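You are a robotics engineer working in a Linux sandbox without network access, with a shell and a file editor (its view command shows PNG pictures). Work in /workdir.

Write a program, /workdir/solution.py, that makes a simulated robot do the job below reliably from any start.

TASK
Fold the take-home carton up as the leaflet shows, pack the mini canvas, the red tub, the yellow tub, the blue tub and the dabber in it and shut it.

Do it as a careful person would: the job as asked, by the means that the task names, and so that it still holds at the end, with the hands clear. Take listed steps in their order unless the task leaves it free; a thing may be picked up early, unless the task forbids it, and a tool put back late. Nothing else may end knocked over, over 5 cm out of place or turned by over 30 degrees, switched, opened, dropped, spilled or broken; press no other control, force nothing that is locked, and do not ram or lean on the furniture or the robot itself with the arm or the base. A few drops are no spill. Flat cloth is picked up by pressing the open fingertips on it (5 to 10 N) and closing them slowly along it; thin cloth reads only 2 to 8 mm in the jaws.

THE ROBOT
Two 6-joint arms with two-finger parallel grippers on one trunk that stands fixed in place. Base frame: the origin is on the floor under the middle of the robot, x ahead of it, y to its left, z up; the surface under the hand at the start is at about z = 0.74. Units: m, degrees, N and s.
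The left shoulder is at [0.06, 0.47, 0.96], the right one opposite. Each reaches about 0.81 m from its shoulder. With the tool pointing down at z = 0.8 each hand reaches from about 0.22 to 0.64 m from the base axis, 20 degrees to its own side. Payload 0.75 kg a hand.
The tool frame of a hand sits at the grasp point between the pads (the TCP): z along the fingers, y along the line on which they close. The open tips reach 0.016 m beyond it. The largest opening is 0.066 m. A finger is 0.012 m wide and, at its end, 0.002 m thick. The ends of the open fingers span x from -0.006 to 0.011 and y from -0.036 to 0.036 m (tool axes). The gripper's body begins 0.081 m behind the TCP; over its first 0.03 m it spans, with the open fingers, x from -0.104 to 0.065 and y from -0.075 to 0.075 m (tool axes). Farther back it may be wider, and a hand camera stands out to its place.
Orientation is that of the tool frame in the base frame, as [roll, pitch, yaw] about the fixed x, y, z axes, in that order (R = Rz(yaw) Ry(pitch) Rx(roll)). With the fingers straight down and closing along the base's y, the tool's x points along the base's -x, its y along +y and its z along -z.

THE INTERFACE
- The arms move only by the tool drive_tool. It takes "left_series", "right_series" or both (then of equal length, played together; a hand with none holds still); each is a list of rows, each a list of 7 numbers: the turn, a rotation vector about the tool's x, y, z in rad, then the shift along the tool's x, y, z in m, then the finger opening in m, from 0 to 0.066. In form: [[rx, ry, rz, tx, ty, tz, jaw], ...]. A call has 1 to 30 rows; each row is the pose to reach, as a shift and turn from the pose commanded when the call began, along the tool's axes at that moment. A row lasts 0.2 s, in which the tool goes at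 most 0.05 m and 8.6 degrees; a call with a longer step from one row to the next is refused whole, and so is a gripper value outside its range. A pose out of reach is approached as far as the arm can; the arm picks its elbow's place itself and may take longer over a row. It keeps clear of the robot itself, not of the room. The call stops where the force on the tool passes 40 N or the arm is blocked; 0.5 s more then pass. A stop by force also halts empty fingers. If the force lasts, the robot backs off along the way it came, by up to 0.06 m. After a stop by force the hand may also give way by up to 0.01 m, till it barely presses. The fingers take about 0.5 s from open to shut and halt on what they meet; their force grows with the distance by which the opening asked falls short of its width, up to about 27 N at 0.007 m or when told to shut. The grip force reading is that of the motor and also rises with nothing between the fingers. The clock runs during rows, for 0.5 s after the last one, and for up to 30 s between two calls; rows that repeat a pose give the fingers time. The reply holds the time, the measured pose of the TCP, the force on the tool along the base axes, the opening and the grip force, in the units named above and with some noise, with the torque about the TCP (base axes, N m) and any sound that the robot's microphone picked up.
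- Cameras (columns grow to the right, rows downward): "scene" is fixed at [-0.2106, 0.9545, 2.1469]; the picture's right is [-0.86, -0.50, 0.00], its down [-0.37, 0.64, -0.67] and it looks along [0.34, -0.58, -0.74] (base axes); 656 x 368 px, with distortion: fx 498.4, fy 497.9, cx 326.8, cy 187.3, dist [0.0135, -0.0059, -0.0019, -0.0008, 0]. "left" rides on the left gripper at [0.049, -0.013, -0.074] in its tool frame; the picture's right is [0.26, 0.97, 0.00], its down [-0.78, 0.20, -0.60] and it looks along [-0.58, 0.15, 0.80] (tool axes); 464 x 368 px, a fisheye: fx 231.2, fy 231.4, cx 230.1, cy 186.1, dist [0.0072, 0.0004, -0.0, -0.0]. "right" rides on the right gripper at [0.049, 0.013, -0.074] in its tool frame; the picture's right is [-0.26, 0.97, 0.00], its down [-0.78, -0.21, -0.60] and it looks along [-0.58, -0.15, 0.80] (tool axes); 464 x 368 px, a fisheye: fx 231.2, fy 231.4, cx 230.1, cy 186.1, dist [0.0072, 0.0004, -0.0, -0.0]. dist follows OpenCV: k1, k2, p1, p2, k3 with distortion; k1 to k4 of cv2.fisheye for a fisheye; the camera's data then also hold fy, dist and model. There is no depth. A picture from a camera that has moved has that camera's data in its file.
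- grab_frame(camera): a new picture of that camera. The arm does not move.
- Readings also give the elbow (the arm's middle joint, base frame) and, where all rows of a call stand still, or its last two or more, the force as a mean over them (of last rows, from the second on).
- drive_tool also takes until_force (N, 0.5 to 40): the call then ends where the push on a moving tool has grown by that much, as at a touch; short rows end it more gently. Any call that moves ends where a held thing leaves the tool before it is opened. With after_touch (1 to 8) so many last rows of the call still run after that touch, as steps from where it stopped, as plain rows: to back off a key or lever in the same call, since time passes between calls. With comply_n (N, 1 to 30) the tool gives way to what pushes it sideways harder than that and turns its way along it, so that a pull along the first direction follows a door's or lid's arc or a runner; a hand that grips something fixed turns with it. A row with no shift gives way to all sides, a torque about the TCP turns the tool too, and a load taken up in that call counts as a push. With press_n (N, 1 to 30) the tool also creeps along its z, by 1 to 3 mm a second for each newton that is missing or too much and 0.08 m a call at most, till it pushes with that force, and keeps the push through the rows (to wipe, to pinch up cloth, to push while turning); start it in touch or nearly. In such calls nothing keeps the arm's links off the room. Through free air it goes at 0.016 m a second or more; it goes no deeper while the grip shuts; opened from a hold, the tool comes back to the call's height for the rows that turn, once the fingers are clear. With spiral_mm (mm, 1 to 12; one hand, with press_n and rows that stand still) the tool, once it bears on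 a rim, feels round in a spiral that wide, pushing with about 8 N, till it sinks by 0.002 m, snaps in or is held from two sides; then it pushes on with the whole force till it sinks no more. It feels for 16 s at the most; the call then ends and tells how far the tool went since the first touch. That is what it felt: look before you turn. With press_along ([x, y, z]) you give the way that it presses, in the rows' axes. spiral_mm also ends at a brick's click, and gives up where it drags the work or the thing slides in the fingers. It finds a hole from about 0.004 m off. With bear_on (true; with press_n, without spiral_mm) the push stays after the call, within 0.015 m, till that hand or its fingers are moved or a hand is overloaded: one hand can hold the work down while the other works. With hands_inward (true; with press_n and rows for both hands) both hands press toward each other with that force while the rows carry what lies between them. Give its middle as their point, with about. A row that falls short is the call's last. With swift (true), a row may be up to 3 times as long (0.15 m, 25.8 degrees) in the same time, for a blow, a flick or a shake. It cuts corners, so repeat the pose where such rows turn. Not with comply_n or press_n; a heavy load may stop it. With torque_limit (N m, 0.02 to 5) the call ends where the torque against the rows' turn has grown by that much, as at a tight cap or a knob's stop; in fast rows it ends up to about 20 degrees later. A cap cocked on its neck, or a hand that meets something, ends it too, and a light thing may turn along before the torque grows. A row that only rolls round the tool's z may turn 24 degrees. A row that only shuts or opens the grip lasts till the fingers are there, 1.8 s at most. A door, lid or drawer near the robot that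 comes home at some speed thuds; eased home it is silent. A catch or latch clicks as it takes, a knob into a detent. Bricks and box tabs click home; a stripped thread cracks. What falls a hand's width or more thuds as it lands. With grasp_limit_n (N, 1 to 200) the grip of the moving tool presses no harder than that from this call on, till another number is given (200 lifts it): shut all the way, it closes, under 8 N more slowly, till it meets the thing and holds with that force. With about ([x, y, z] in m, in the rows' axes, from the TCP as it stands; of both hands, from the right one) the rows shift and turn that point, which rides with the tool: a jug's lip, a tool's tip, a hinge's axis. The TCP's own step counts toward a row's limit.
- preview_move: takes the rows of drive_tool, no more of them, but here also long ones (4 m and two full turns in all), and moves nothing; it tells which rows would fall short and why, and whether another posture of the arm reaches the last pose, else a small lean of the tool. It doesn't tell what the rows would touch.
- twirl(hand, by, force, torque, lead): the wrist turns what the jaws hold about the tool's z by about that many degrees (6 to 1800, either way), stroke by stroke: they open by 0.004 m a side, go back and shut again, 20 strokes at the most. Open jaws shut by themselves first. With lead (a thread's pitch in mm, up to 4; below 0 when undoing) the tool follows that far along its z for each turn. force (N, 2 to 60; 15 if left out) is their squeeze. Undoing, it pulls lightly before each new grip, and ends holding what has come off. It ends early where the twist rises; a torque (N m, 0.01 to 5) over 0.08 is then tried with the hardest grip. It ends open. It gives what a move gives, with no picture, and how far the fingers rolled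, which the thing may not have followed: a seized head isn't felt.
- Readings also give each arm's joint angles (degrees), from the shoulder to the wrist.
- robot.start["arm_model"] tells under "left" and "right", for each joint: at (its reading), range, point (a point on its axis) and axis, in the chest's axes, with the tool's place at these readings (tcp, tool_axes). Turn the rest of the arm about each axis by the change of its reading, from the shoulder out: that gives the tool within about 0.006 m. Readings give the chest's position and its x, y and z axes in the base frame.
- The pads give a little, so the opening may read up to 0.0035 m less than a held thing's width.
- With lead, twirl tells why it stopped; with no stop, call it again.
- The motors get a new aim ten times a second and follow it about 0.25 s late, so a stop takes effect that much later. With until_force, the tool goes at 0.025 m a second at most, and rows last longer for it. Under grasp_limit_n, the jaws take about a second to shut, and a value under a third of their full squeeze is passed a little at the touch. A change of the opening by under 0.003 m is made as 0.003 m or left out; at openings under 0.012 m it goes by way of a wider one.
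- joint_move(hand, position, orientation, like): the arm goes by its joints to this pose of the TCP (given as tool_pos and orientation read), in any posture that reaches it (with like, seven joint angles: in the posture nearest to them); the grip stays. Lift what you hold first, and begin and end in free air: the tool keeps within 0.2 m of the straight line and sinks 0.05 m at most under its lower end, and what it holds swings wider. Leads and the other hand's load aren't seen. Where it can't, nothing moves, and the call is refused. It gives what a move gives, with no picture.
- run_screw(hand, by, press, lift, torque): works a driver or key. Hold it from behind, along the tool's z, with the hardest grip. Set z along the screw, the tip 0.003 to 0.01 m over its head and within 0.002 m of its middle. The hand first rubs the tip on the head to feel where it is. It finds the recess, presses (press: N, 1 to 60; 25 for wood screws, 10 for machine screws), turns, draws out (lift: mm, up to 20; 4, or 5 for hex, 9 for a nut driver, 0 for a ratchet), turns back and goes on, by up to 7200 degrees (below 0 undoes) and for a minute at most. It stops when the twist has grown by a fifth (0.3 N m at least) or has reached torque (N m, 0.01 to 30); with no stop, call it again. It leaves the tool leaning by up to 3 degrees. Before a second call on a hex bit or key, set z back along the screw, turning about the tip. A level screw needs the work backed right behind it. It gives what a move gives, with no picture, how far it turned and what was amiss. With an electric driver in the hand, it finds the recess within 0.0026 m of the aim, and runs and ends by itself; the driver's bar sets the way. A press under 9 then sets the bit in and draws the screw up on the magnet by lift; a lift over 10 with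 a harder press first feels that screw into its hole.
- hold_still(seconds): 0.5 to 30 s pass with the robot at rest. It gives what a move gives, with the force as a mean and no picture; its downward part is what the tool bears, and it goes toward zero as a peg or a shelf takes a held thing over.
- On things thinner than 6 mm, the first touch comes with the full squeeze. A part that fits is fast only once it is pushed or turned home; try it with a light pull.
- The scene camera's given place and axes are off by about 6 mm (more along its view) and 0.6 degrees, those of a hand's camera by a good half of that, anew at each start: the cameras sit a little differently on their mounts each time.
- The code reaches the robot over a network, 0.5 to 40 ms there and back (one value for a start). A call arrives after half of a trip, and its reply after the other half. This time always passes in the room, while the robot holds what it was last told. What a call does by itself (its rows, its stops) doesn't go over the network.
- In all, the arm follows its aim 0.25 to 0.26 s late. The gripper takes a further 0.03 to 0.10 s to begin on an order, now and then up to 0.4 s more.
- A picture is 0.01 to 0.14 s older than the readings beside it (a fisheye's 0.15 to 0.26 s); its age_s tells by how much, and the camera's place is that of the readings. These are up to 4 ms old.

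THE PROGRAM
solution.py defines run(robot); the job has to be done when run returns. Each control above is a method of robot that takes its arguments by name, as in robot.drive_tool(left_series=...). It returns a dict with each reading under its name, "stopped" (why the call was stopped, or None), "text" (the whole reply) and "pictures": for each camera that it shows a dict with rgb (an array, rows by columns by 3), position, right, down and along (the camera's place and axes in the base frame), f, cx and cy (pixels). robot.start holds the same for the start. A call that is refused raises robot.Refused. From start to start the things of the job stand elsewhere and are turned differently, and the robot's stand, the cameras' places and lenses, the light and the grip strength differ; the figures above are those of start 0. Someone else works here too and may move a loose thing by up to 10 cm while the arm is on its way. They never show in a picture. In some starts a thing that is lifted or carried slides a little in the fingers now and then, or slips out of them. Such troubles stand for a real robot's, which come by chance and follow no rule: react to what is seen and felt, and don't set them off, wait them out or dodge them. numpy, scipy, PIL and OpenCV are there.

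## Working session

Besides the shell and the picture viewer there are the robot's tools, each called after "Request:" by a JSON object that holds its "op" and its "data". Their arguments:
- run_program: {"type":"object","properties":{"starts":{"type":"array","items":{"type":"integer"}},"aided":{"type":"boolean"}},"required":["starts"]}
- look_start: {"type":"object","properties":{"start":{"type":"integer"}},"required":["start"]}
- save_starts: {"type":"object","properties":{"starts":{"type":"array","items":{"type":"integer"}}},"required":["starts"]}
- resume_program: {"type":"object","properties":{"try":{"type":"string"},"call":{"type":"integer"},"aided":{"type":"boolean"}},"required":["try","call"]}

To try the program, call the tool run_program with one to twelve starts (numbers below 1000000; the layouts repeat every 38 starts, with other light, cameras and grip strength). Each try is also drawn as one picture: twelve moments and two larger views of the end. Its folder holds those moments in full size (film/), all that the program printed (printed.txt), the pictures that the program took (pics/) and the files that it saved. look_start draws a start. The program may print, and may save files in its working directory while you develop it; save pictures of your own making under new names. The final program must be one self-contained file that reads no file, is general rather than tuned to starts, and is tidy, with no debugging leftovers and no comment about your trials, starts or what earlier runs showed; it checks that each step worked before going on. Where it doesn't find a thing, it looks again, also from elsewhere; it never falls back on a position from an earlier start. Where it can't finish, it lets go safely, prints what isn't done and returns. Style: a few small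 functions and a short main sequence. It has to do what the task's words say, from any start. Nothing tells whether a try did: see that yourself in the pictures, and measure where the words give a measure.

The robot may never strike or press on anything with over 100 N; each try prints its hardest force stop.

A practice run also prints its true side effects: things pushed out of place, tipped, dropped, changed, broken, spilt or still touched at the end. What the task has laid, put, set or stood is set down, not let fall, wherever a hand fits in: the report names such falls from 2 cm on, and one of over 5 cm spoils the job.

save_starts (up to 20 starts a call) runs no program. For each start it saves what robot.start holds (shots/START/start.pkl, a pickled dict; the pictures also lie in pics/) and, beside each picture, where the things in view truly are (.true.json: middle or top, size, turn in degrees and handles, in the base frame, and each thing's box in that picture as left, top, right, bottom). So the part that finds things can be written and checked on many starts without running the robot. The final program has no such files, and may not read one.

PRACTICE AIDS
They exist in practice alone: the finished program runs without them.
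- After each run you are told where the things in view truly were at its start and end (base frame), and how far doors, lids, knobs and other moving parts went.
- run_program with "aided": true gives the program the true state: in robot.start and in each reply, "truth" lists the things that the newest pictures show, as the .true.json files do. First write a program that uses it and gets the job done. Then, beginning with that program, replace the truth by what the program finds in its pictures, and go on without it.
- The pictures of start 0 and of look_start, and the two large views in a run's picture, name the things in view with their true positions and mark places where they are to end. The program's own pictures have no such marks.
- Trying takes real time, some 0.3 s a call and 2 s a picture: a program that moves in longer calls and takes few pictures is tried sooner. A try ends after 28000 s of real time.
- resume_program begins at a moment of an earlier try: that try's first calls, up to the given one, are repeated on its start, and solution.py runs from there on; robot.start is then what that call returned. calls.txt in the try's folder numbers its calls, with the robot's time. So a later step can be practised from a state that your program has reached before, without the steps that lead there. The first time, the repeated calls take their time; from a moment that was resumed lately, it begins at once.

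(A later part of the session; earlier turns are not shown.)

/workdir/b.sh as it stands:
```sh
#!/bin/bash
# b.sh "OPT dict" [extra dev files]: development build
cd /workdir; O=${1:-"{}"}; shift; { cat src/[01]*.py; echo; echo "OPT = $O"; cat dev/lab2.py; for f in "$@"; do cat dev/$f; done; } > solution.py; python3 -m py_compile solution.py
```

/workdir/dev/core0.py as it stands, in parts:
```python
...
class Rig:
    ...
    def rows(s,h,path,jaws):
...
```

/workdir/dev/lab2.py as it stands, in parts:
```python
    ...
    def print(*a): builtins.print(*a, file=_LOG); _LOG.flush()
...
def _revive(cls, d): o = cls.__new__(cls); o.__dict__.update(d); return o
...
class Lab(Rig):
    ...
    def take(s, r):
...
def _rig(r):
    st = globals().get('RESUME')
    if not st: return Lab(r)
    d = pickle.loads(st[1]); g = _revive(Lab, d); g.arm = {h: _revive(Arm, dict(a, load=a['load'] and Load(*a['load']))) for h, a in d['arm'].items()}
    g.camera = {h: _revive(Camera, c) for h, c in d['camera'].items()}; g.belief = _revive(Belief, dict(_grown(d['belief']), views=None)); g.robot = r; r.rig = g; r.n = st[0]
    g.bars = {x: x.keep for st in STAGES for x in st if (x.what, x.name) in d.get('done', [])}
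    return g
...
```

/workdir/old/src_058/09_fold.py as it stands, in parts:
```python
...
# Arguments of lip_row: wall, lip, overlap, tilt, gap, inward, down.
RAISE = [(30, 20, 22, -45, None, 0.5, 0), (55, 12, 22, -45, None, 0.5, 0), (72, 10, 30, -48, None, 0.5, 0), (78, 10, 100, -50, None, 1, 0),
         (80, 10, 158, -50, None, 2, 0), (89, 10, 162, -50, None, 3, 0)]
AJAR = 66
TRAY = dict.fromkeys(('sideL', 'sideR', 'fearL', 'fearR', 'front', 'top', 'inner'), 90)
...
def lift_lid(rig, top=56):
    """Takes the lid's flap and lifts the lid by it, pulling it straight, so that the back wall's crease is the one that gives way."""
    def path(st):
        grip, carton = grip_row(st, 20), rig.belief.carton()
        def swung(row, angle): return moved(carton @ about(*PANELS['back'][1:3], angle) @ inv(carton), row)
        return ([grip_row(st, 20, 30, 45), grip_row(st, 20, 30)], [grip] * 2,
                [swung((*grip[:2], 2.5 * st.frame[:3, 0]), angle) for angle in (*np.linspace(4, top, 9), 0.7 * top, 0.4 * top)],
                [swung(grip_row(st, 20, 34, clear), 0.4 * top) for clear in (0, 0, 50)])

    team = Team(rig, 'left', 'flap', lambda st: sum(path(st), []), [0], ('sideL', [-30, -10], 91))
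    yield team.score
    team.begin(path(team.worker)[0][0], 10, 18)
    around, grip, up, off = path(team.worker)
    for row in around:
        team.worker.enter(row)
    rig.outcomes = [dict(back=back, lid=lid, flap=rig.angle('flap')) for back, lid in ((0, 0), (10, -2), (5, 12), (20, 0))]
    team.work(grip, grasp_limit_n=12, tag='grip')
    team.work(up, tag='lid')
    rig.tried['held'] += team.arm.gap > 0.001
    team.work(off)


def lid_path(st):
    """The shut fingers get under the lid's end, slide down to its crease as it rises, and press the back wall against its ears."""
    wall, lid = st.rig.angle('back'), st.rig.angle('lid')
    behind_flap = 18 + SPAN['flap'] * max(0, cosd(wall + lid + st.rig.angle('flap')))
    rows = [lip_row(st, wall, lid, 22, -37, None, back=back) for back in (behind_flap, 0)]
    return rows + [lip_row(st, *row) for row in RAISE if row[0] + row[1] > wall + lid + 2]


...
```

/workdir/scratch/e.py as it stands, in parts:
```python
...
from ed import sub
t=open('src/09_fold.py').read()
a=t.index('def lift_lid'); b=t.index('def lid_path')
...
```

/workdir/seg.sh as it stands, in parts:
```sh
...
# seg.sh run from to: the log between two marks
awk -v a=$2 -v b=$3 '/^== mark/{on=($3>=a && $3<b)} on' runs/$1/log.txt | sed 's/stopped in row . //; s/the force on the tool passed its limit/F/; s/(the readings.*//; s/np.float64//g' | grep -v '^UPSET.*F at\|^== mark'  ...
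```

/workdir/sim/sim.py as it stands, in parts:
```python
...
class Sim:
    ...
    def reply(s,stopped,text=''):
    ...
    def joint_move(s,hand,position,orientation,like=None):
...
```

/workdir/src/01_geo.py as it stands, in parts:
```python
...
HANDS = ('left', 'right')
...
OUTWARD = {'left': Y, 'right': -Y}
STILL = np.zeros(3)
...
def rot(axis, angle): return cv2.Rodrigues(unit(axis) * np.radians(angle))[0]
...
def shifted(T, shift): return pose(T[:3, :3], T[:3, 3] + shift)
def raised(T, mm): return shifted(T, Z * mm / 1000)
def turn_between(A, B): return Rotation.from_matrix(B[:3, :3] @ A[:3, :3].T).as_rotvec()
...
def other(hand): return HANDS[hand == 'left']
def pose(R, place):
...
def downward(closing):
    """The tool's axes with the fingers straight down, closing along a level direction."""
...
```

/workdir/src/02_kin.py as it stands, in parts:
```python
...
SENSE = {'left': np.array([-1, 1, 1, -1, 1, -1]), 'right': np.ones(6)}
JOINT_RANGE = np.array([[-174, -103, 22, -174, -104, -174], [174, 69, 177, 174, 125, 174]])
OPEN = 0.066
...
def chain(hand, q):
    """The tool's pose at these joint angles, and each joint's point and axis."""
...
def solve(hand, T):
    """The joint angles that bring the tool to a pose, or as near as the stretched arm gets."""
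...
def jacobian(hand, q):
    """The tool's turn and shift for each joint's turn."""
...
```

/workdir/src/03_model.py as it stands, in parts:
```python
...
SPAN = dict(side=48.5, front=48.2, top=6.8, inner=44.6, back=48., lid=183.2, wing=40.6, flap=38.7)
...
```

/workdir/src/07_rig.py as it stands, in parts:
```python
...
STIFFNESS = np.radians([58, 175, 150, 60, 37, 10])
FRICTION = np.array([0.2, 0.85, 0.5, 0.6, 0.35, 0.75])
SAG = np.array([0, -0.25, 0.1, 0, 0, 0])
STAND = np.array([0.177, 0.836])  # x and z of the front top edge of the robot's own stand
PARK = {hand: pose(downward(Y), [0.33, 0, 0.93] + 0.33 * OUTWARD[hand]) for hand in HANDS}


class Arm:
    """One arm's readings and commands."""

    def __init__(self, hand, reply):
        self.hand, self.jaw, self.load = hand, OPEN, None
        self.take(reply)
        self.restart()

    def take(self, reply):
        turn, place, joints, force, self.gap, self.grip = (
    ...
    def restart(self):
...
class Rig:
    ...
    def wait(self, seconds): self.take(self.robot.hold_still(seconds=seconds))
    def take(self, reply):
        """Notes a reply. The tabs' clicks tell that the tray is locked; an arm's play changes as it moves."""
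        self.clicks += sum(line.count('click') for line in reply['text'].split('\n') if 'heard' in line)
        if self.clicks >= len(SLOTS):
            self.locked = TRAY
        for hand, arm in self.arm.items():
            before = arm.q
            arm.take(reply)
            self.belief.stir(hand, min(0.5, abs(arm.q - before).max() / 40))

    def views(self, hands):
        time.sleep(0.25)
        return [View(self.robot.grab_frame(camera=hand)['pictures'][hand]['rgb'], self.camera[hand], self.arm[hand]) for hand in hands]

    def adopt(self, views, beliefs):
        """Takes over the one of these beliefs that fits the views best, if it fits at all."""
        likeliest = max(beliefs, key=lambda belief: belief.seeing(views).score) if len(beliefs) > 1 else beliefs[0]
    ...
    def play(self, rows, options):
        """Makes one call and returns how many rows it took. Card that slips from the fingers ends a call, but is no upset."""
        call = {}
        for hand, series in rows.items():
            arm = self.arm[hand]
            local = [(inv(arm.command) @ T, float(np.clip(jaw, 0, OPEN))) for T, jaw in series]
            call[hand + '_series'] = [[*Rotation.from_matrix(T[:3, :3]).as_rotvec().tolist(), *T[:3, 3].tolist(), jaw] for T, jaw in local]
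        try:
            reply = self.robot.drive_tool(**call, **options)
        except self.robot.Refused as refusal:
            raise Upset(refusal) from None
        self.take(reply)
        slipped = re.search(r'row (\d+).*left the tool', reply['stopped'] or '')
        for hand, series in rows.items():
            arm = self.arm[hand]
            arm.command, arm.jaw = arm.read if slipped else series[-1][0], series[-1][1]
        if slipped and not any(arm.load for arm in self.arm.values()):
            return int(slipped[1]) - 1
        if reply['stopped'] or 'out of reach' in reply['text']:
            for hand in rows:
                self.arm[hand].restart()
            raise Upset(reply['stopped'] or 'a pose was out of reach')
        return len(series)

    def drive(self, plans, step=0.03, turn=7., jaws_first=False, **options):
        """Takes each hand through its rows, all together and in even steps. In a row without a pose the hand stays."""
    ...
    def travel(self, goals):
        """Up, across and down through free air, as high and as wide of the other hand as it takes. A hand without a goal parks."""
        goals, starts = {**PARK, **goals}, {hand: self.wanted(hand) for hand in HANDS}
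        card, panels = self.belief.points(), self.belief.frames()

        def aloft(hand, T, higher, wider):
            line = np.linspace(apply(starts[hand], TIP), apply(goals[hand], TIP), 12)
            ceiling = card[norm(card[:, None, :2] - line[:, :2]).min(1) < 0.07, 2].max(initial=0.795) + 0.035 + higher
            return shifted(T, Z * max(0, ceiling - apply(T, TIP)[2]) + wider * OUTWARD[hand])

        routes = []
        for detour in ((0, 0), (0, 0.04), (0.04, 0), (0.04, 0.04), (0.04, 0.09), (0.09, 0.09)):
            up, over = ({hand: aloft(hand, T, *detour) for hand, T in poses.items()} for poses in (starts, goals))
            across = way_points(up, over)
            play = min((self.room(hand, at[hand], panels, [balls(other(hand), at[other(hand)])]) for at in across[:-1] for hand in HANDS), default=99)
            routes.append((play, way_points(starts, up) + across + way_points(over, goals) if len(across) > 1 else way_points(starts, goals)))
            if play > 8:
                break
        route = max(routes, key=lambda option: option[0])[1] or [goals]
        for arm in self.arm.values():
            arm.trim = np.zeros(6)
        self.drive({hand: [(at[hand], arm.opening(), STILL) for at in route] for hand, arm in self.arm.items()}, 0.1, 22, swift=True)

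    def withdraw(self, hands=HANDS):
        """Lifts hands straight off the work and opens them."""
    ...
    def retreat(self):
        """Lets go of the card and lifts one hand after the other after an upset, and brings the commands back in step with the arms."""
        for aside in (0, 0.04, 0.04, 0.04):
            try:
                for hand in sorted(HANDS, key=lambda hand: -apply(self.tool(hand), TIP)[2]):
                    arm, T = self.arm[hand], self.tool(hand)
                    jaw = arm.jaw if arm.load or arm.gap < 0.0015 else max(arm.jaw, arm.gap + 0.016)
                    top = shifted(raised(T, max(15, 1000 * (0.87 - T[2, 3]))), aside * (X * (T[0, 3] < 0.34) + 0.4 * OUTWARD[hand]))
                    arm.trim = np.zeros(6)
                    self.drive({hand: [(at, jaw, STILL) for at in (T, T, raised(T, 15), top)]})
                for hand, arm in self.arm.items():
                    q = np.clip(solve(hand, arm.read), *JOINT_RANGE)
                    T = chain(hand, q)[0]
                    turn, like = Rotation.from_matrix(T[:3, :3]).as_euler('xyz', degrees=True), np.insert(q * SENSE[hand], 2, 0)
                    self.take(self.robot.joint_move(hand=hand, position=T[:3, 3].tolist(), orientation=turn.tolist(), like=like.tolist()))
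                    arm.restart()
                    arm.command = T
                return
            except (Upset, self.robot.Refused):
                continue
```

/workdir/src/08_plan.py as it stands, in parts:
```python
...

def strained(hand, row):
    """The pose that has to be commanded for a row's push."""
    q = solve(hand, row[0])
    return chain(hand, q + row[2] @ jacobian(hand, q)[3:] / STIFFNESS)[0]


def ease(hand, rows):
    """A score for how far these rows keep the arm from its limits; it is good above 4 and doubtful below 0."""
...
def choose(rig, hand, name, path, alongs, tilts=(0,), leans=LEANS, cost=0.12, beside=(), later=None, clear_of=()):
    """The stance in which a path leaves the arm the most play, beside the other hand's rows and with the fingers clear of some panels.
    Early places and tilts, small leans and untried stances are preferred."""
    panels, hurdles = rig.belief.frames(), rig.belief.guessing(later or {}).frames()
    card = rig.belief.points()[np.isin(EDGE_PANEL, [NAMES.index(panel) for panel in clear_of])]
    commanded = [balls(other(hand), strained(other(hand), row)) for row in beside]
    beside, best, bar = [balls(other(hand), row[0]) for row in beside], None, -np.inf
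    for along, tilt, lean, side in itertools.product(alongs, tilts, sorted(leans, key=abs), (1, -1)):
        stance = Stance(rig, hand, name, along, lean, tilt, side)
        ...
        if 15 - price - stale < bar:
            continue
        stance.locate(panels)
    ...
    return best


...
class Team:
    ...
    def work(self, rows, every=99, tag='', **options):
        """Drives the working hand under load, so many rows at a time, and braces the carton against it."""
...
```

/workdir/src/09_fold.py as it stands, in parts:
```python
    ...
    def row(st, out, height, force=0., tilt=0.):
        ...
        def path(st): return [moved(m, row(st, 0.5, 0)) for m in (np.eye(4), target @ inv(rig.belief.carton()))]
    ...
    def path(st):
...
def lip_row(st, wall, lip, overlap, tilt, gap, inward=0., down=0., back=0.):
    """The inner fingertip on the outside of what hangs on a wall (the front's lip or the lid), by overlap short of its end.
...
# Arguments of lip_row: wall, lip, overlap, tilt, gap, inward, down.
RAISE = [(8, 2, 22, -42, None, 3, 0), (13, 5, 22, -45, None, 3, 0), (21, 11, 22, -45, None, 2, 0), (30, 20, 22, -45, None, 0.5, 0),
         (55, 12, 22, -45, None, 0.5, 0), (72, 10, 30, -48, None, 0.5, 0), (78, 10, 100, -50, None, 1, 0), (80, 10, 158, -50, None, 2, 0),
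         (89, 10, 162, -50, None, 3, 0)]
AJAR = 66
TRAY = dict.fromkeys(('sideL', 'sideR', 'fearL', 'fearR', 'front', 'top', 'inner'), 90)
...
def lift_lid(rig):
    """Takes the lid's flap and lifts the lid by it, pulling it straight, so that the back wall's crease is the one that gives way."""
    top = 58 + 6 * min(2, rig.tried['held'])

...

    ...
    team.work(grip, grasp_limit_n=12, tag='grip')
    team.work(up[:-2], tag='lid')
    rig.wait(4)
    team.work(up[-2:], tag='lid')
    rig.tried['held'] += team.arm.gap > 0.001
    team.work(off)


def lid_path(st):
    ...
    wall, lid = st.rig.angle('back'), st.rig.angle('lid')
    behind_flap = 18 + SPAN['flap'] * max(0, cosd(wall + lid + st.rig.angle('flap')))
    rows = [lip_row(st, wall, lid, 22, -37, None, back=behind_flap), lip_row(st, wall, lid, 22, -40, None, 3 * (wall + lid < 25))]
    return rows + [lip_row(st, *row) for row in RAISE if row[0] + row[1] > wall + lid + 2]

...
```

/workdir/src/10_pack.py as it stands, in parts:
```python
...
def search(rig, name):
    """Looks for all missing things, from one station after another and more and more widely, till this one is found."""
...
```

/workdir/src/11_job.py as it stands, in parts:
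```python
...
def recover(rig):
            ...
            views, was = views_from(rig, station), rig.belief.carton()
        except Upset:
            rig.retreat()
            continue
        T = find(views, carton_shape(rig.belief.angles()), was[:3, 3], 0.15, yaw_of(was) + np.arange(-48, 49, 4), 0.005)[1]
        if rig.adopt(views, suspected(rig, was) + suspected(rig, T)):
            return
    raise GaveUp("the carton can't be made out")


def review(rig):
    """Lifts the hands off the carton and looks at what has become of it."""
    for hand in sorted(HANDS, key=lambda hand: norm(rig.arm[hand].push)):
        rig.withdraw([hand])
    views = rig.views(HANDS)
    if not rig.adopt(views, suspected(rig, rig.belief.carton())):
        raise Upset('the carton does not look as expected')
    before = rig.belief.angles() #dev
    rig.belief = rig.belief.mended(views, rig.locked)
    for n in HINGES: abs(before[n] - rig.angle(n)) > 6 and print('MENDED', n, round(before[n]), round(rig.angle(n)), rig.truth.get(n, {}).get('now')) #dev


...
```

```bash
cd /workdir; for r in runs/05[678]_start*; do awk -v r=${r#runs/} '/^ACT|^MOVE/{a=$0} /stances/{s=$0} /^ +!!/{m=$0} /^UPSET/{print r " " a " ::" s " ::" m}' $r/log.txt; done | sed 's/stances //; s/along //g; s/lean /l/g; s/tilt /t/g; s/side /s/g; s/score //g; s/stopped in row . //; s/the force on the tool passed its limit/F/; s/hand out of reach: row [0-9]* (row [0-9]*: the arm//; s/_start/_/; s/  */ /g' | cut -c1-200
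```

```text
056_77 ACT wingL lift 2.7 :: wingL l 220 l0 t-7 s1 2.7; wingL r 190 l-30 t0 s-1 4.4; :: !! 464 left would meet the robot's body; short by 0.007 m and 0.0 degrees)
056_77 ACT wingL lift 2.8 :: wingL l 220 l0 t-7 s-1 2.8; wingL r 190 l-30 t0 s-1 6.4; :: !! 464 left would meet the robot's body; short by 0.007 m and 0.0 degrees)
056_77 ACT wingL lift 2.2 :: wingL l 220 l0 t-7 s-1 4.5; wingL r 190 l-42 t-15 s-1 2.2; :: !! 464 left would meet the robot's body; short by 0.007 m and 0.0 degrees)
056_77 ACT wingL lift 5.3 :: wingL l 220 l8 t-7 s-1 7.9; wingL r 190 l-30 t0 s-1 5.3; :: !! 537 (left hand): F at 40 N ; 
056_77 ACT wingL lift 4.8 :: wingL l 220 l8 t-7 s-1 7.6; wingL r 190 l-30 t0 s-1 4.8; :: !! 537 (left hand): F at 40 N ; 
056_77 ACT wingL lift 2.1 :: wingL l 220 l8 t-7 s1 5.6; wingL r 190 l-42 t-15 s-1 2.1; :: !! 537 (left hand): F at 40 N ; 
056_77 ACT back raise_back 2.5 :: back l 0 l0 t0 s1 2.5; sideL r -30 l-30 t0 s-1 9.5; :: !! 537 (left hand): F at 40 N ; 
056_81 MOVE slide [ 0.38 -0.11] -5 :: front r 95 l0 t-12 s-1 12.7; back l -104 l0 t0 s1 14.4; ::
056_81 ACT front lift 4.9 :: front r 0 l16 t-7 s-1 5.1; front l 0 l0 t42 s1 4.9; ::
056_81 ACT front roll_front 7.4 :: front r 0 l0 t0 s-1 7.4; front l 0 l0 t30 s-1 9.1; :: !! 732 (right hand): F at 40 N ; 
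056_81 ACT wingL lift 1.9 :: wingL l 220 l0 t-7 s-1 3.6; wingL r 190 l-42 t-15 s-1 1.9; :: !! 857 left would meet the robot's body; short by 0.007 m and 0.0 degrees)
056_81 ACT wingL lift 2.0 :: wingL l 220 l0 t-7 s-1 3.3; wingL r 190 l-42 t-15 s-1 2.0; :: !! 857 left would meet the robot's body; short by 0.007 m and 0.0 degrees)
056_81 ACT yellow tub place 4 :: sideL l 45 l8 t0 s-1 14.4; :: !! 857 left would meet the robot's body; short by 0.007 m and 0.0 degrees)
056_82 ACT front lift 10.6 :: front r 0 l0 t-7 s-1 13.5; front l 0 l15 t15 s1 10.6; :: !! 275 (left hand): F at 40 N ; 
056_82 ACT front roll_front 10.3 :: front r 0 l-18 t0 s-1 10.3; front l 0 l0 t30 s-1 10.4; :: !! 275 (left hand): F at 40 N ; 
056_82 ACT front roll_front 9.7 :: front r 0 l0 t0 s-1 11.9; front l 0 l0 t30 s-1 9.7; :: !! 275 (left hand): F at 40 N ; 
056_82 ACT front roll_front 9.6 :: front r 0 l-8 t0 s-1 11.3; front l 0 l0 t30 s-1 9.6; :: !! 400 (right hand): F at 40 N ; 
056_82 ACT front roll_front 5.2 :: front r 0 l-8 t0 s-1 13.1; front l -40 l42 t0 s-1 5.2; :: !! 400 (right hand): F at 40 N ; 
056_86 ACT wingL lift 2.7 :: wingL l 220 l0 t-7 s1 2.7; wingL r 190 l-42 t-15 s-1 2.9; :: !! 450 left would meet the robot's body; short by 0.006 m and 3.0 degrees)
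056_87 ACT wingL lift 2.0 :: wingL l 220 l0 t-7 s1 2.0; wingL r 190 l-30 t0 s-1 4.4; :: !! 408 left would meet the robot's body; short by 0.01 m and 0.0 degrees)
056_87 ACT wingL lift 2.8 :: wingL l 220 l0 t-7 s-1 2.8; wingL r 190 l-30 t0 s-1 5.8; :: !! 430 left would meet the other arm; short by 0.004 m and 0.0 degrees)
056_87 ACT wingL lift 4.3 :: wingL l 220 l0 t-7 s1 13.9; wingL r 190 l-30 t0 s-1 4.3; :: !! 462 (left hand): F at 41 N ; 
056_87 ACT flap lift 5.9 :: flap l 0 l0 t-7 s1 7.4; flap r 0 l0 t30 s1 5.9; :: !! 462 (left hand): F at 41 N ; 
056_89 ACT front roll_front 10.3 :: front r 0 l0 t0 s-1 12.1; front l 0 l0 t30 s-1 10.3; :: !! 347 (right hand): F at 40 N ; 
056_93 ACT sideR lift 2.1 :: sideR r -15 l8 t-7 s1 2.1; sideR l 0 l-30 t15 s-1 12.6; :: !! 62 (left hand): F at 40 N ; 
056_93 ACT front roll_front 7.7 :: front r 0 l0 t0 s-1 14.2; front l 0 l0 t42 s-1 7.7; :: !! 370 (right hand): F at 40 N ; 
056_93 ACT front roll_front 7.7 :: front r 0 l0 t0 s-1 10.9; front l 0 l0 t42 s-1 7.7; :: !! 370 (right hand): F at 40 N ; 
056_93 ACT front roll_front 5.2 :: front r 0 l8 t0 s-1 9.0; front l -40 l42 t0 s-1 5.2; :: !! 370 (right hand): F at 40 N ; 
056_95 ACT sideL lay 8.5 :: sideL r -45 l-8 t0 s-1 8.5; sideL l 60 l30 t0 s1 10.8; :: !! 124 (left hand): F at 40 N ; 
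056_95 ACT wingL lay 2.1 :: wingL l 280 l-8 t0 s1 2.1; wingL r 175 l-30 t0 s-1 5.9; :: !! 423 left would meet the robot's body; short by 0.003 m and 0.0 degrees)
057_124 ACT wingL lift 4.4 :: wingL l 220 l0 t-7 s1 4.9; wingL r 190 l-30 t0 s-1 4.4; :: !! 423 (right hand): F at 40 N ; 
057_76 ACT lid shut 13.2 :: front r 0 l0 t0 s-1 13.2; back l 0 l0 t0 s1 14.5; :: !! 647 (right hand): F at 40 N ; 
057_78 ACT red tub place 4 :: back l 0 l0 t0 s1 5.7; sideL r -30 l-30 t0 s-1 9.6; :: !! 586 stopped in row 13 (left hand): the held thing left the tool; 
057_78 ACT red tub place 4 :: back l 0 l0 t0 s1 5.7; sideL r -30 l-30 t0 s-1 9.6; :: !! 586 stopped in row 13 (left hand): the held thing left the tool; 
057_79 ACT sideR lift 5.7 :: sideR r -15 l0 t-7 s1 6.4; sideR l 15 l-42 t15 s-1 5.7; :: !! 35 stopped in row 14 (left hand): F at 41 N ; 
057_79 ACT wingR lift 3.6 :: wingR l 220 l0 t-7 s-1 6.0; wingR r 190 l0 t42 s-1 6.7; :: !! 392 (left hand): the arm was blocked; 
057_79 ACT wingR lift 4.4 :: wingR l 220 l-8 t-7 s-1 4.4; wingR r 190 l15 t15 s1 8.1; :: !! 433 (left hand): the arm was blocked (hand on something outside); 
057_79 ACT wingL lift 1.8 :: wingL l 220 l0 t-7 s-1 8.3; wingL r 190 l-42 t-15 s-1 1.8; :: !! 523 (left hand): F at 40 N ; 
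057_79 ACT wingL lift 1.8 :: wingL l 220 l8 t-7 s-1 7.4; wingL r 190 l-42 t-15 s-1 1.8; :: !! 523 (left hand): F at 40 N ; 
057_79 ACT back raise_back 10.6 :: back l 0 l8 t0 s1 13.9; sideL r -30 l-30 t0 s-1 10.6; :: !! 523 (left hand): F at 40 N ; 
057_79 ACT dabber pick 13.7 :: sideL r 20 l-8 t0 s1 13.6; :: !! 911 (right hand): the held thing left the tool; 
057_79 ACT dabber place 4 :: sideL r 20 l-8 t0 s1 13.6; :: !! 911 (right hand): the held thing left the tool; 
057_79 ACT lid shut 13.3 :: front r 0 l0 t0 s-1 13.3; back l 0 l0 t0 s1 14.6; :: !! 911 (right hand): the held thing left the tool; 
057_79 ACT lid shut 7.1 :: front r 0 l-8 t0 s-1 13.1; back l 0 l-8 t0 s1 7.1; :: !! 911 (right hand): the held thing left the tool; 
057_79 ACT lid shut 9.4 :: front r 0 l8 t0 s-1 12.9; back l 0 l-8 t0 s1 9.4; :: !! 911 (right hand): the held thing left the tool; 
057_79 ACT lid shut 8.5 :: front r 0 l-18 t0 s-1 12.0; back l 0 l-8 t0 s1 8.5; :: !! 1025 (left hand): F at 46 N ; 
057_80 ACT front roll_front 10.4 :: front r 0 l0 t0 s-1 12.0; front l 0 l0 t30 s-1 10.4; :: !! 291 (right hand): the arm was blocked (hand on something outside); 
057_81 ACT front roll_front 8.0 :: front r 0 l0 t0 s-1 8.0; front l 0 l0 t30 s-1 10.3; :: !! 308 (right hand): the arm was blocked; 
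058_21 ACT wingL lift 2.5 :: wingL l 220 l0 t-7 s1 2.5; wingL r 190 l-30 t0 s-1 4.4; :: !! 445 left would meet the robot's body; short by 0.006 m and 0.0 degrees)
058_21 ACT wingL lift 2.2 :: wingL l 220 l0 t-7 s-1 4.2; wingL r 190 l-42 t-15 s-1 2.2; :: !! 445 left would meet the robot's body; short by 0.006 m and 0.0 degrees)
058_23 ACT wingL lift 1.6 :: wingL l 220 l0 t-7 s-1 3.6; wingL r 190 l-30 t0 s-1 1.6; :: !! 435 left would meet the other arm; short by 0.003 m and 0.0 degrees)
058_24 ACT sideL lift 4.9 :: sideL r -15 l0 t-7 s-1 7.1; sideL l -15 l42 t0 s1 4.9; :: !! 89 (left hand): F at 40 N ; 
058_24 ACT bearL fold_ear -7.7 :: sideL l 93 l8 t0 s-1 -7.7; sideL r -33 l-42 t0 s-1 -0.7; :: !! 197 left would meet the robot's body; short by 0.009 m and 0.0 degrees)
058_24 ACT front roll_front 9.6 :: front r 0 l-8 t0 s-1 11.2; front l 0 l0 t30 s-1 9.6; :: !! 309 (right hand): F at 40 N ; 
058_24 ACT front roll_front 7.2 :: front r 0 l0 t0 s-1 11.5; front l 0 l0 t30 s1 7.2; :: !! 309 (right hand): F at 40 N ; 
058_24 ACT front roll_front 5.4 :: front r 0 l8 t0 s-1 10.8; front l 0 l15 t30 s1 5.4; :: !! 309 (right hand): F at 40 N ; 
058_24 ACT front roll_front 3.6 :: front r 0 l0 t0 s-1 6.4; front l 0 l30 t15 s1 3.6; :: !! 309 (right hand): F at 40 N ; 
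058_24 ACT front roll_front 5.3 :: front r 0 l8 t0 s-1 6.7; front l 0 l15 t30 s1 5.3; :: !! 309 (right hand): F at 40 N ; 
058_24 ACT wingL lift 3.7 :: wingL l 220 l0 t-7 s1 3.7; wingL r 190 l-30 t0 s-1 4.3; :: !! 495 left would meet the robot's body; short by 0.005 m and 0.0 degrees)
058_25 ACT lid shut 12.1 :: front r 0 l8 t0 s-1 12.1; back l 0 l0 t0 s1 14.8; :: !! 332 heard: click, click
058_25 ACT lid shut 12.4 :: front r 0 l0 t0 s-1 13.3; back l 0 l-8 t0 s1 12.4; :: !! 332 heard: click, click
058_25 ACT lid shut 12.3 :: front r 0 l8 t0 s-1 12.3; back l 0 l-8 t0 s1 12.8; :: !! 332 heard: click, click
058_25 ACT lid shut 12.1 :: front r 0 l-8 t0 s-1 12.1; back l 0 l0 t0 s1 14.6; :: !! 332 heard: click, click
058_25 ACT lid shut 9.6 :: front r 0 l-18 t0 s-1 9.6; back l 0 l-8 t0 s1 13.5; :: !! 332 heard: click, click
058_25 ACT lid shut 13.3 :: front r 0 l0 t0 s-1 13.3; back l 0 l-8 t0 s1 13.6; :: !! 332 heard: click, click
058_25 ACT lid shut 13.3 :: front r 0 l0 t0 s-1 13.3; back l 0 l-8 t0 s1 13.6; :: !! 332 heard: click, click
058_25 ACT lid shut 11.7 :: front r 0 l0 t0 s-1 13.3; back l 0 l-18 t0 s1 11.7; :: !! 332 heard: click, click
058_25 ACT lid shut 11.2 :: front r 0 l0 t0 s-1 13.2; back l 0 l-18 t0 s1 11.2; :: !! 332 heard: click, click
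058_25 ACT lid shut 11.7 :: front r 0 l0 t0 s-1 13.3; back l 0 l-18 t0 s1 11.7; :: !! 332 heard: click, click
058_25 ACT lid shut 11.2 :: front r 0 l0 t0 s-1 13.3; back l 0 l-18 t0 s1 11.2; :: !! 332 heard: click, click
058_25 ACT lid shut 8.7 :: front r 0 l0 t0 s-1 13.3; back l 0 l-18 t0 s1 8.7; :: !! 332 heard: click, click
058_25 ACT lid shut 8.5 :: front r 0 l0 t0 s-1 13.2; back l 0 l-18 t0 s1 8.5; :: !! 332 heard: click, click
058_25 ACT lid shut 8.2 :: front r 0 l0 t0 s-1 13.2; back l 0 l-18 t0 s1 8.2; :: !! 332 heard: click, click
058_25 ACT lid shut 5.0 :: front r 0 l0 t0 s-1 8.6; back l 0 l-18 t0 s1 5.0; :: !! 332 heard: click, click
058_25 ACT lid shut 3.6 :: front r 0 l0 t0 s-1 5.9; back l 0 l-18 t0 s1 3.6; :: !! 332 heard: click, click
058_25 ACT lid shut 12.1 :: front r 0 l-8 t0 s-1 12.1; back l 0 l8 t0 s1 13.6; :: !! 332 heard: click, click
058_25 ACT lid shut 13.1 :: front r 0 l-8 t0 s-1 13.1; back l 0 l0 t0 s1 14.4; :: !! 332 heard: click, click
058_26 ACT wingL lift 4.4 :: wingL l 220 l0 t-7 s1 5.0; wingL r 190 l-30 t0 s-1 4.4; :: !! 402 stopped in row 16 (right hand): F at 40 N ; 
058_26 ACT wingL lift 3.8 :: wingL l 220 l8 t-7 s1 3.8; wingL r 190 l-30 t0 s-1 5.8; :: !! 441 (left hand): F at 40 N ; 
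058_26 ACT wingL lift 4.0 :: wingL l 220 l8 t-7 s-1 8.3; wingL r 190 l-30 t0 s-1 4.0; :: !! 441 (left hand): F at 40 N ; 
058_26 ACT wingL lift 2.1 :: wingL l 220 l0 t-7 s-1 8.3; wingL r 190 l-42 t-15 s-1 2.1; :: !! 441 (left hand): F at 40 N ; 
058_28 ACT sideR lift -0.4 :: sideR r -15 l16 t-7 s-1 -0.4; sideR l -15 l-30 t15 s-1 12.9; :: !! 34 (left hand): F at 40 N (hand on the other arm); 
058_28 ACT sideR lift 0.7 :: sideR r -15 l16 t-7 s1 0.7; sideR l 15 l-15 t15 s-1 11.7; :: !! 58 (right hand): the arm was blocked (hand on something outside); 
058_30 MOVE slide [ 0.39 -0.13] 5 :: front r 95 l0 t0 s-1 14.4; back l -104 l15 t0 s1 13.3; :: !! 11 (left hand): F at 40 N ; 
```

```bash
cd /workdir; python3 - <<'EOF'
import sys; sys.path.insert(0,'scratch'); from ed import sub
f='09_fold.py'
sub(f,'''RAISE = [(8, 2, 22, -42, None, 3, 0), (13, 5, 22, -45, None, 3, 0), (21, 11, 22, -45, None, 2, 0), (30, 20, 22, -45, None, 0.5, 0),
         (55, 12, 22, -45, None, 0.5, 0), (72, 10, 30, -48, None, 0.5, 0), (78, 10, 100, -50, None, 1, 0), (80, 10, 158, -50, None, 2, 0),
         (89, 10, 162, -50, None, 3, 0)]
''','''RAISE = [(30, 20, 22, -45, None, 0.5, 0), (55, 12, 22, -45, None, 0.5, 0), (72, 10, 30, -48, None, 0.5, 0), (78, 10, 100, -50, None, 1, 0),
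         (80, 10, 158, -50, None, 2, 0), (89, 10, 162, -50, None, 3, 0)]
''')
sub(f,"top = 58 + 6 * min(2, rig.tried['held'])","top = 56 + 4 * min(2, rig.tried['held'])")
sub(f,'''    team.work(up[:-2], tag='lid')
    rig.wait(4)
    team.work(up[-2:], tag='lid')
''','''    team.work(up, tag='lid')
''')
sub(f,'''    behind_flap = 18 + SPAN''','''    behind_flap = 22 + SPAN''')
sub(f,'''    rows = [lip_row(st, wall, lid, 22, -37, None, back=behind_flap), lip_row(st, wall, lid, 22, -40, None, 3 * (wall + lid < 25))]
''','''    rows = [lip_row(st, wall, lid, 22, -37, None, back=back) for back in (behind_flap, 0)]
''')
f='07_rig.py'
sub('08_plan.py','''def strained(hand, row):
    """The pose that has to be commanded for a row's push."""
    q = solve(hand, row[0])
    return chain(hand, q + row[2] @ jacobian(hand, q)[3:] / STIFFNESS)[0]


''','')
sub('08_plan.py','strained(other(hand), row)','strained(other(hand), *row[::2])')
sub('08_plan.py','strained(hand, row)','strained(hand, *row[::2])')
sub(f,'''class Arm:
''','''def strained(hand, T, push):
    """The pose that has to be commanded for a push at T."""
    q = solve(hand, T)
    return chain(hand, q + push @ jacobian(hand, q)[3:] / STIFFNESS)[0]


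class Arm:
''')
sub(f,'''SAG = np.array([0, -0.25, 0.1, 0, 0, 0])
''','''SAG = np.array([0, -0.25, 0.1, 0, 0, 0])
DEAD_WEIGHT = 5.
''')
sub(f,"self.hand, self.jaw, self.load = hand, OPEN, None","self.hand, self.jaw, self.load, self.adrift = hand, OPEN, None, False")
sub(f,'''            for hand in rows:
                self.arm[hand].restart()
            raise''','''            for hand in rows:
                self.arm[hand].restart()
                self.arm[hand].adrift = True
            raise''')
sub(f,'''in self.arm.items()}, 0.1, 22, swift=True)
''','''in self.arm.items()}, 0.1, 22, swift=True)
        self.fall_in()
''')
sub(f,'''after an upset, and brings the commands back in step with the arms."""''','''after an upset."""''')
sub(f,'''                for hand, arm in self.arm.items():
                    q = np.clip(solve(hand, arm.read), *JOINT_RANGE)
                    T = chain(hand, q)[0]
                    turn, like = Rotation.from_matrix(T[:3, :3]).as_euler('xyz', degrees=True), np.insert(q * SENSE[hand], 2, 0)
                    self.take(self.robot.joint_move(hand=hand, position=T[:3, 3].tolist(), orientation=turn.tolist(), like=like.tolist()))
                    arm.restart()
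                    arm.command = T
                return
            except (Upset, self.robot.Refused):
                continue
''','''                break
            except Upset:
                continue
        self.fall_in()

    def fall_in(self):
        """Rows count from the pose last commanded, which a call that was cut short leaves in doubt. A move by the joints sets it anew,
        but without allowing for the arm's weight."""
        for hand in [hand for hand, arm in self.arm.items() if arm.adrift]:
            arm, q = self.arm[hand], np.clip(solve(hand, self.arm[hand].read), *JOINT_RANGE)
            T = chain(hand, q)[0]
            turn, like = Rotation.from_matrix(T[:3, :3]).as_euler('xyz', degrees=True), np.insert(q * SENSE[hand], 2, 0)
            try:
                self.take(self.robot.joint_move(hand=hand, position=T[:3, 3].tolist(), orientation=turn.tolist(), like=like.tolist()))
            except self.robot.Refused:
                print('REFUSED joint_move', hand) #dev
                continue
            arm.restart()
            arm.command, arm.adrift = strained(hand, T, -DEAD_WEIGHT * Z), False
''')
sub('/workdir/dev/lab2.py',"_revive(Arm, dict(a, load","_revive(Arm, dict({'adrift': False, **a}, load")
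EOF
cat > dev/t_sync.py <<'EOF'

def main(rig):
    P = [{h: pose(rot(X, t * (1 if h == 'left' else -1)) @ downward(Y), [x, 0, z] + y * OUTWARD[h]) for h in HANDS} for x, y, z, t in ((0.36, 0.25, 0.9, 0), (0.45, 0.13, 0.88, -30), (0.3, 0.45, 0.95, 0))]
    def probe(tag):
        out = tag
        for A in P[:2]:
            rig.travel(A); R = []
            for zs in ((60, 30, 0, 0), (-40, -20, 0, 0)):
                rig.drive({h: [(raised(A[h], z), OPEN, STILL) for z in zs] for h in HANDS}); R.append({h: rig.arm[h].read for h in HANDS})
            out += ' |' + ''.join(f" {h[0]} {(((R[0][h] + R[1][h]) / 2 - A[h])[:3, 3] * 1000).round(0)} {np.degrees(turn_between(A[h], R[0][h]) + turn_between(A[h], R[1][h])).round(1) / 2}" for h in HANDS)
        print(out)
    probe('start')
    for k, A in enumerate(P):
        for arm in rig.arm.values(): arm.adrift = True
        rig.travel(A); probe(f'jm at {k}')
    rig.travel(P[0]); x, y = 0.36, 0.25
    try: rig.drive({'left': [(shifted(P[0]['left'], -Z * z), OPEN, STILL) for z in (0.12, 0.14, 0.15, 0.17, 0.19, 0.21, 0.23, 0.25)], 'right': [(None, OPEN, STILL)] * 8})
    except Upset as e: print('upset', e)
    for arm in rig.arm.values(): arm.adrift = False
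    rig.withdraw(); probe('after stop, no jm')
EOF
./b.sh "dict(log=1)" t_sync.py
```

```text
(no output)
```

Request:
{"op": "run_program", "data": {"starts": [23], "aided": true}}

```text
start 23: the program ran to its end; ended at 59 s after 44 calls; force stops 1, the hardest at 46 N; side effects: none; picture: runs/062_start23/film.png
truly, at the start (base frame, m): take-home carton middle [0.453, -0.007, 0.741], turned -7.0 degrees; mini canvas middle [0.618, -0.324, 0.754], turned -107.0 degrees; take-home carton inside top [0.453, -0.006, 0.743], turned -7.0 degrees; red tub middle [0.546, 0.577, 0.756], turned 175.0 degrees; yellow tub middle [0.54, 0.505, 0.756], turned -145.0 degrees; blue tub middle [0.534, 0.434, 0.756], turned -105.0 degrees; dabber middle [0.51, -0.286, 0.754], turned -17.0 degrees; take-home carton left front ear middle [0.324, -0.115, 0.741], turned to -0.0 degrees (shut 90.0, open 0.0); take-home carton left side middle [0.338, 0.006, 0.741], turned to 0.0 degrees (shut 90.0, open 0.0); take-home carton front wall middle [0.439, -0.127, 0.741], turned to -0.0 degrees (shut 90.0, open 0.0); take-home carton wall top middle [0.435, -0.154, 0.741], turned to -0.0 degrees (shut 90.0, open 0.0); take-home carton inner wall middle [0.432, -0.181, 0.741], turned to 0.0 degrees (shut 90.0, open 0.0); take-home carton left lid wing middle [0.376, 0.243, 0.741], turned to 0.0 degrees (shut 90.0, open 0.0); take-home carton left back ear middle [0.353, 0.126, 0.741], turned to 0.0 degrees (shut 90.0, open 0.0); take-home carton right front ear middle [0.553, -0.143, 0.741], turned to -0.0 degrees (shut 90.0, open 0.0); take-home carton lid middle [0.481, 0.227, 0.741], turned to 0.0 degrees (shut 90.0, open 0.0)
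truly, at the end (base frame, m): take-home carton middle [0.455, -0.011, 0.742], turned -7.0 degrees; mini canvas middle [0.618, -0.324, 0.754], turned -107.0 degrees; take-home carton inside top [0.455, -0.009, 0.743], turned -7.0 degrees; red tub middle [0.546, 0.577, 0.756], turned 175.0 degrees; yellow tub middle [0.54, 0.505, 0.756], turned -145.0 degrees; blue tub middle [0.534, 0.434, 0.756], turned -105.0 degrees; dabber middle [0.51, -0.286, 0.754], turned -17.0 degrees; take-home carton left lid wing middle [0.38, 0.24, 0.742], turned to -0.2 degrees (shut 90.0, open 0.0); take-home carton lid flap middle [0.499, 0.333, 0.742], turned to -0.0 degrees (shut 90.0, open 0.0); take-home carton inner wall middle [0.433, -0.185, 0.742], turned to 0.0 degrees (shut 90.0, open 0.0); take-home carton lid middle [0.485, 0.223, 0.742], turned to -0.1 degrees (shut 90.0, open 0.0); take-home carton wall top middle [0.436, -0.158, 0.742], turned to 0.0 degrees (shut 90.0, open 0.0); take-home carton left back ear middle [0.356, 0.123, 0.742], turned to 0.0 degrees (shut 90.0, open 0.0); take-home carton left front ear middle [0.325, -0.118, 0.742], turned to 0.0 degrees (shut 90.0, open 0.0); take-home carton front wall middle [0.44, -0.131, 0.742], turned to 0.0 degrees (shut 90.0, open 0.0); canvas board middle [0.561, -0.307, 0.749], turned -107.0 degrees
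truly, parts that move: take-home carton left front ear turns from 90 (shut) to 0 (open) degrees: -0 at the start, -0 to -0 on the way, 0 at the end; take-home carton left side turns from 90 (shut) to 0 (open) degrees: 0 at the start, 0 to 0 on the way, 0 at the end; take-home carton front wall turns from 90 (shut) to 0 (open) degrees: -0 at the start, -0 to -0 on the way, 0 at the end; take-home carton wall top turns from 90 (shut) to 0 (open) degrees: -0 at the start, -0 to -0 on the way, 0 at the end; take-home carton inner wall turns from 90 (shut) to 0 (open) degrees: 0 at the start, 0 to 0 on the way, 0 at the end; take-home carton left lid wing turns from 90 (shut) to 0 (open) degrees: 0 at the start, -0.2 to 0 on the way, -0.2 at the end; take-home carton left back ear turns from 90 (shut) to 0 (open) degrees: 0 at the start, 0 to 0 on the way, 0 at the end; take-home carton right front ear turns from 90 (shut) to 0 (open) degrees: -0 at the start, -0 to -0 on the way, 0 at the end
```

```bash
cd /workdir; cut -c1-260 runs/062_start23/log.txt
```

```text
start | l [1. 0. 1.] [ 0.   -0.05  0.6 ] r [-1. -0.  1.] [ 0.4  -0.1   0.35] | l [-0.  1. -2.] [ 0.25  0.4  -0.25] r [-1.  0. -1.] [ 0.25  0.35 -0.05]
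jm at 0 | l [-1. -0. -1.] [-0.35  0.4  -0.35] r [ 0. -1. -0.] [-0.35 -0.25 -0.  ] | l [ 0.  1. -3.] [ 0.25  0.3  -0.  ] r [ 0. -2. -3.] [-0.4   0.5  -0.05]
jm at 1 | l [-0.  1.  1.] [ 0.  -0.6  0.6] r [-0. -0.  0.] [-0.05 -0.45 -0.6 ] | l [ 0. -0. -1.] [-0.05  0.05 -0.05] r [ 1. -1. -0.] [ 0.15  0.1  -0.25]
jm at 2 | l [ 1.  4. -1.] [ 1.  -0.3  0.2] r [ 1. -3. -1.] [-0.95 -0.3  -0.1 ] | l [-1.  2. -5.] [ 0.9   0.4  -0.15] r [ 0. -3. -4.] [-1.    0.35  0.05]
   !! 35 stopped in row 9 (left hand): the force on the tool passed its limit at 46 N ; 
upset stopped in row 9 (left hand): the force on the tool passed its limit at 46 N (the readings are from after the stop); the commanded pose is now the measured one
after stop, no jm | l [-3.  0. -2.] [-0.25  0.8  -0.3 ] r [-2.  1. -0.] [0.35 0.25 0.2 ] | l [-2.  2. -5.] [ 0.4  0.9 -0.1] r [-1. -2. -3.] [-0.3   0.55 -0.15]
== mark 42 end
```

```bash
cd /workdir; python3 - <<'EOF'
import sys; sys.path.insert(0,'scratch'); from ed import sub
f='07_rig.py'
sub(f,'''        slipped = re.search(r'row (\\d+).*left the tool', reply['stopped'] or '')
        for hand, series in rows.items():
''','''        slipped, cut_short = re.search(r'row (\\d+).*left the tool', reply['stopped'] or ''), reply['stopped'] or 'out of reach' in reply['text']
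        for arm in self.arm.values():
            arm.adrift |= bool(cut_short)
        for hand, series in rows.items():
''')
sub(f,'''        if reply['stopped'] or 'out of reach' in reply['text']:
            for hand in rows:
                self.arm[hand].restart()
                self.arm[hand].adrift = True
''','''        if cut_short:
            for hand in rows:
                self.arm[hand].restart()
''')
EOF
./b.sh "dict(log=1,until=2600)"
```

```text
(no output)
```

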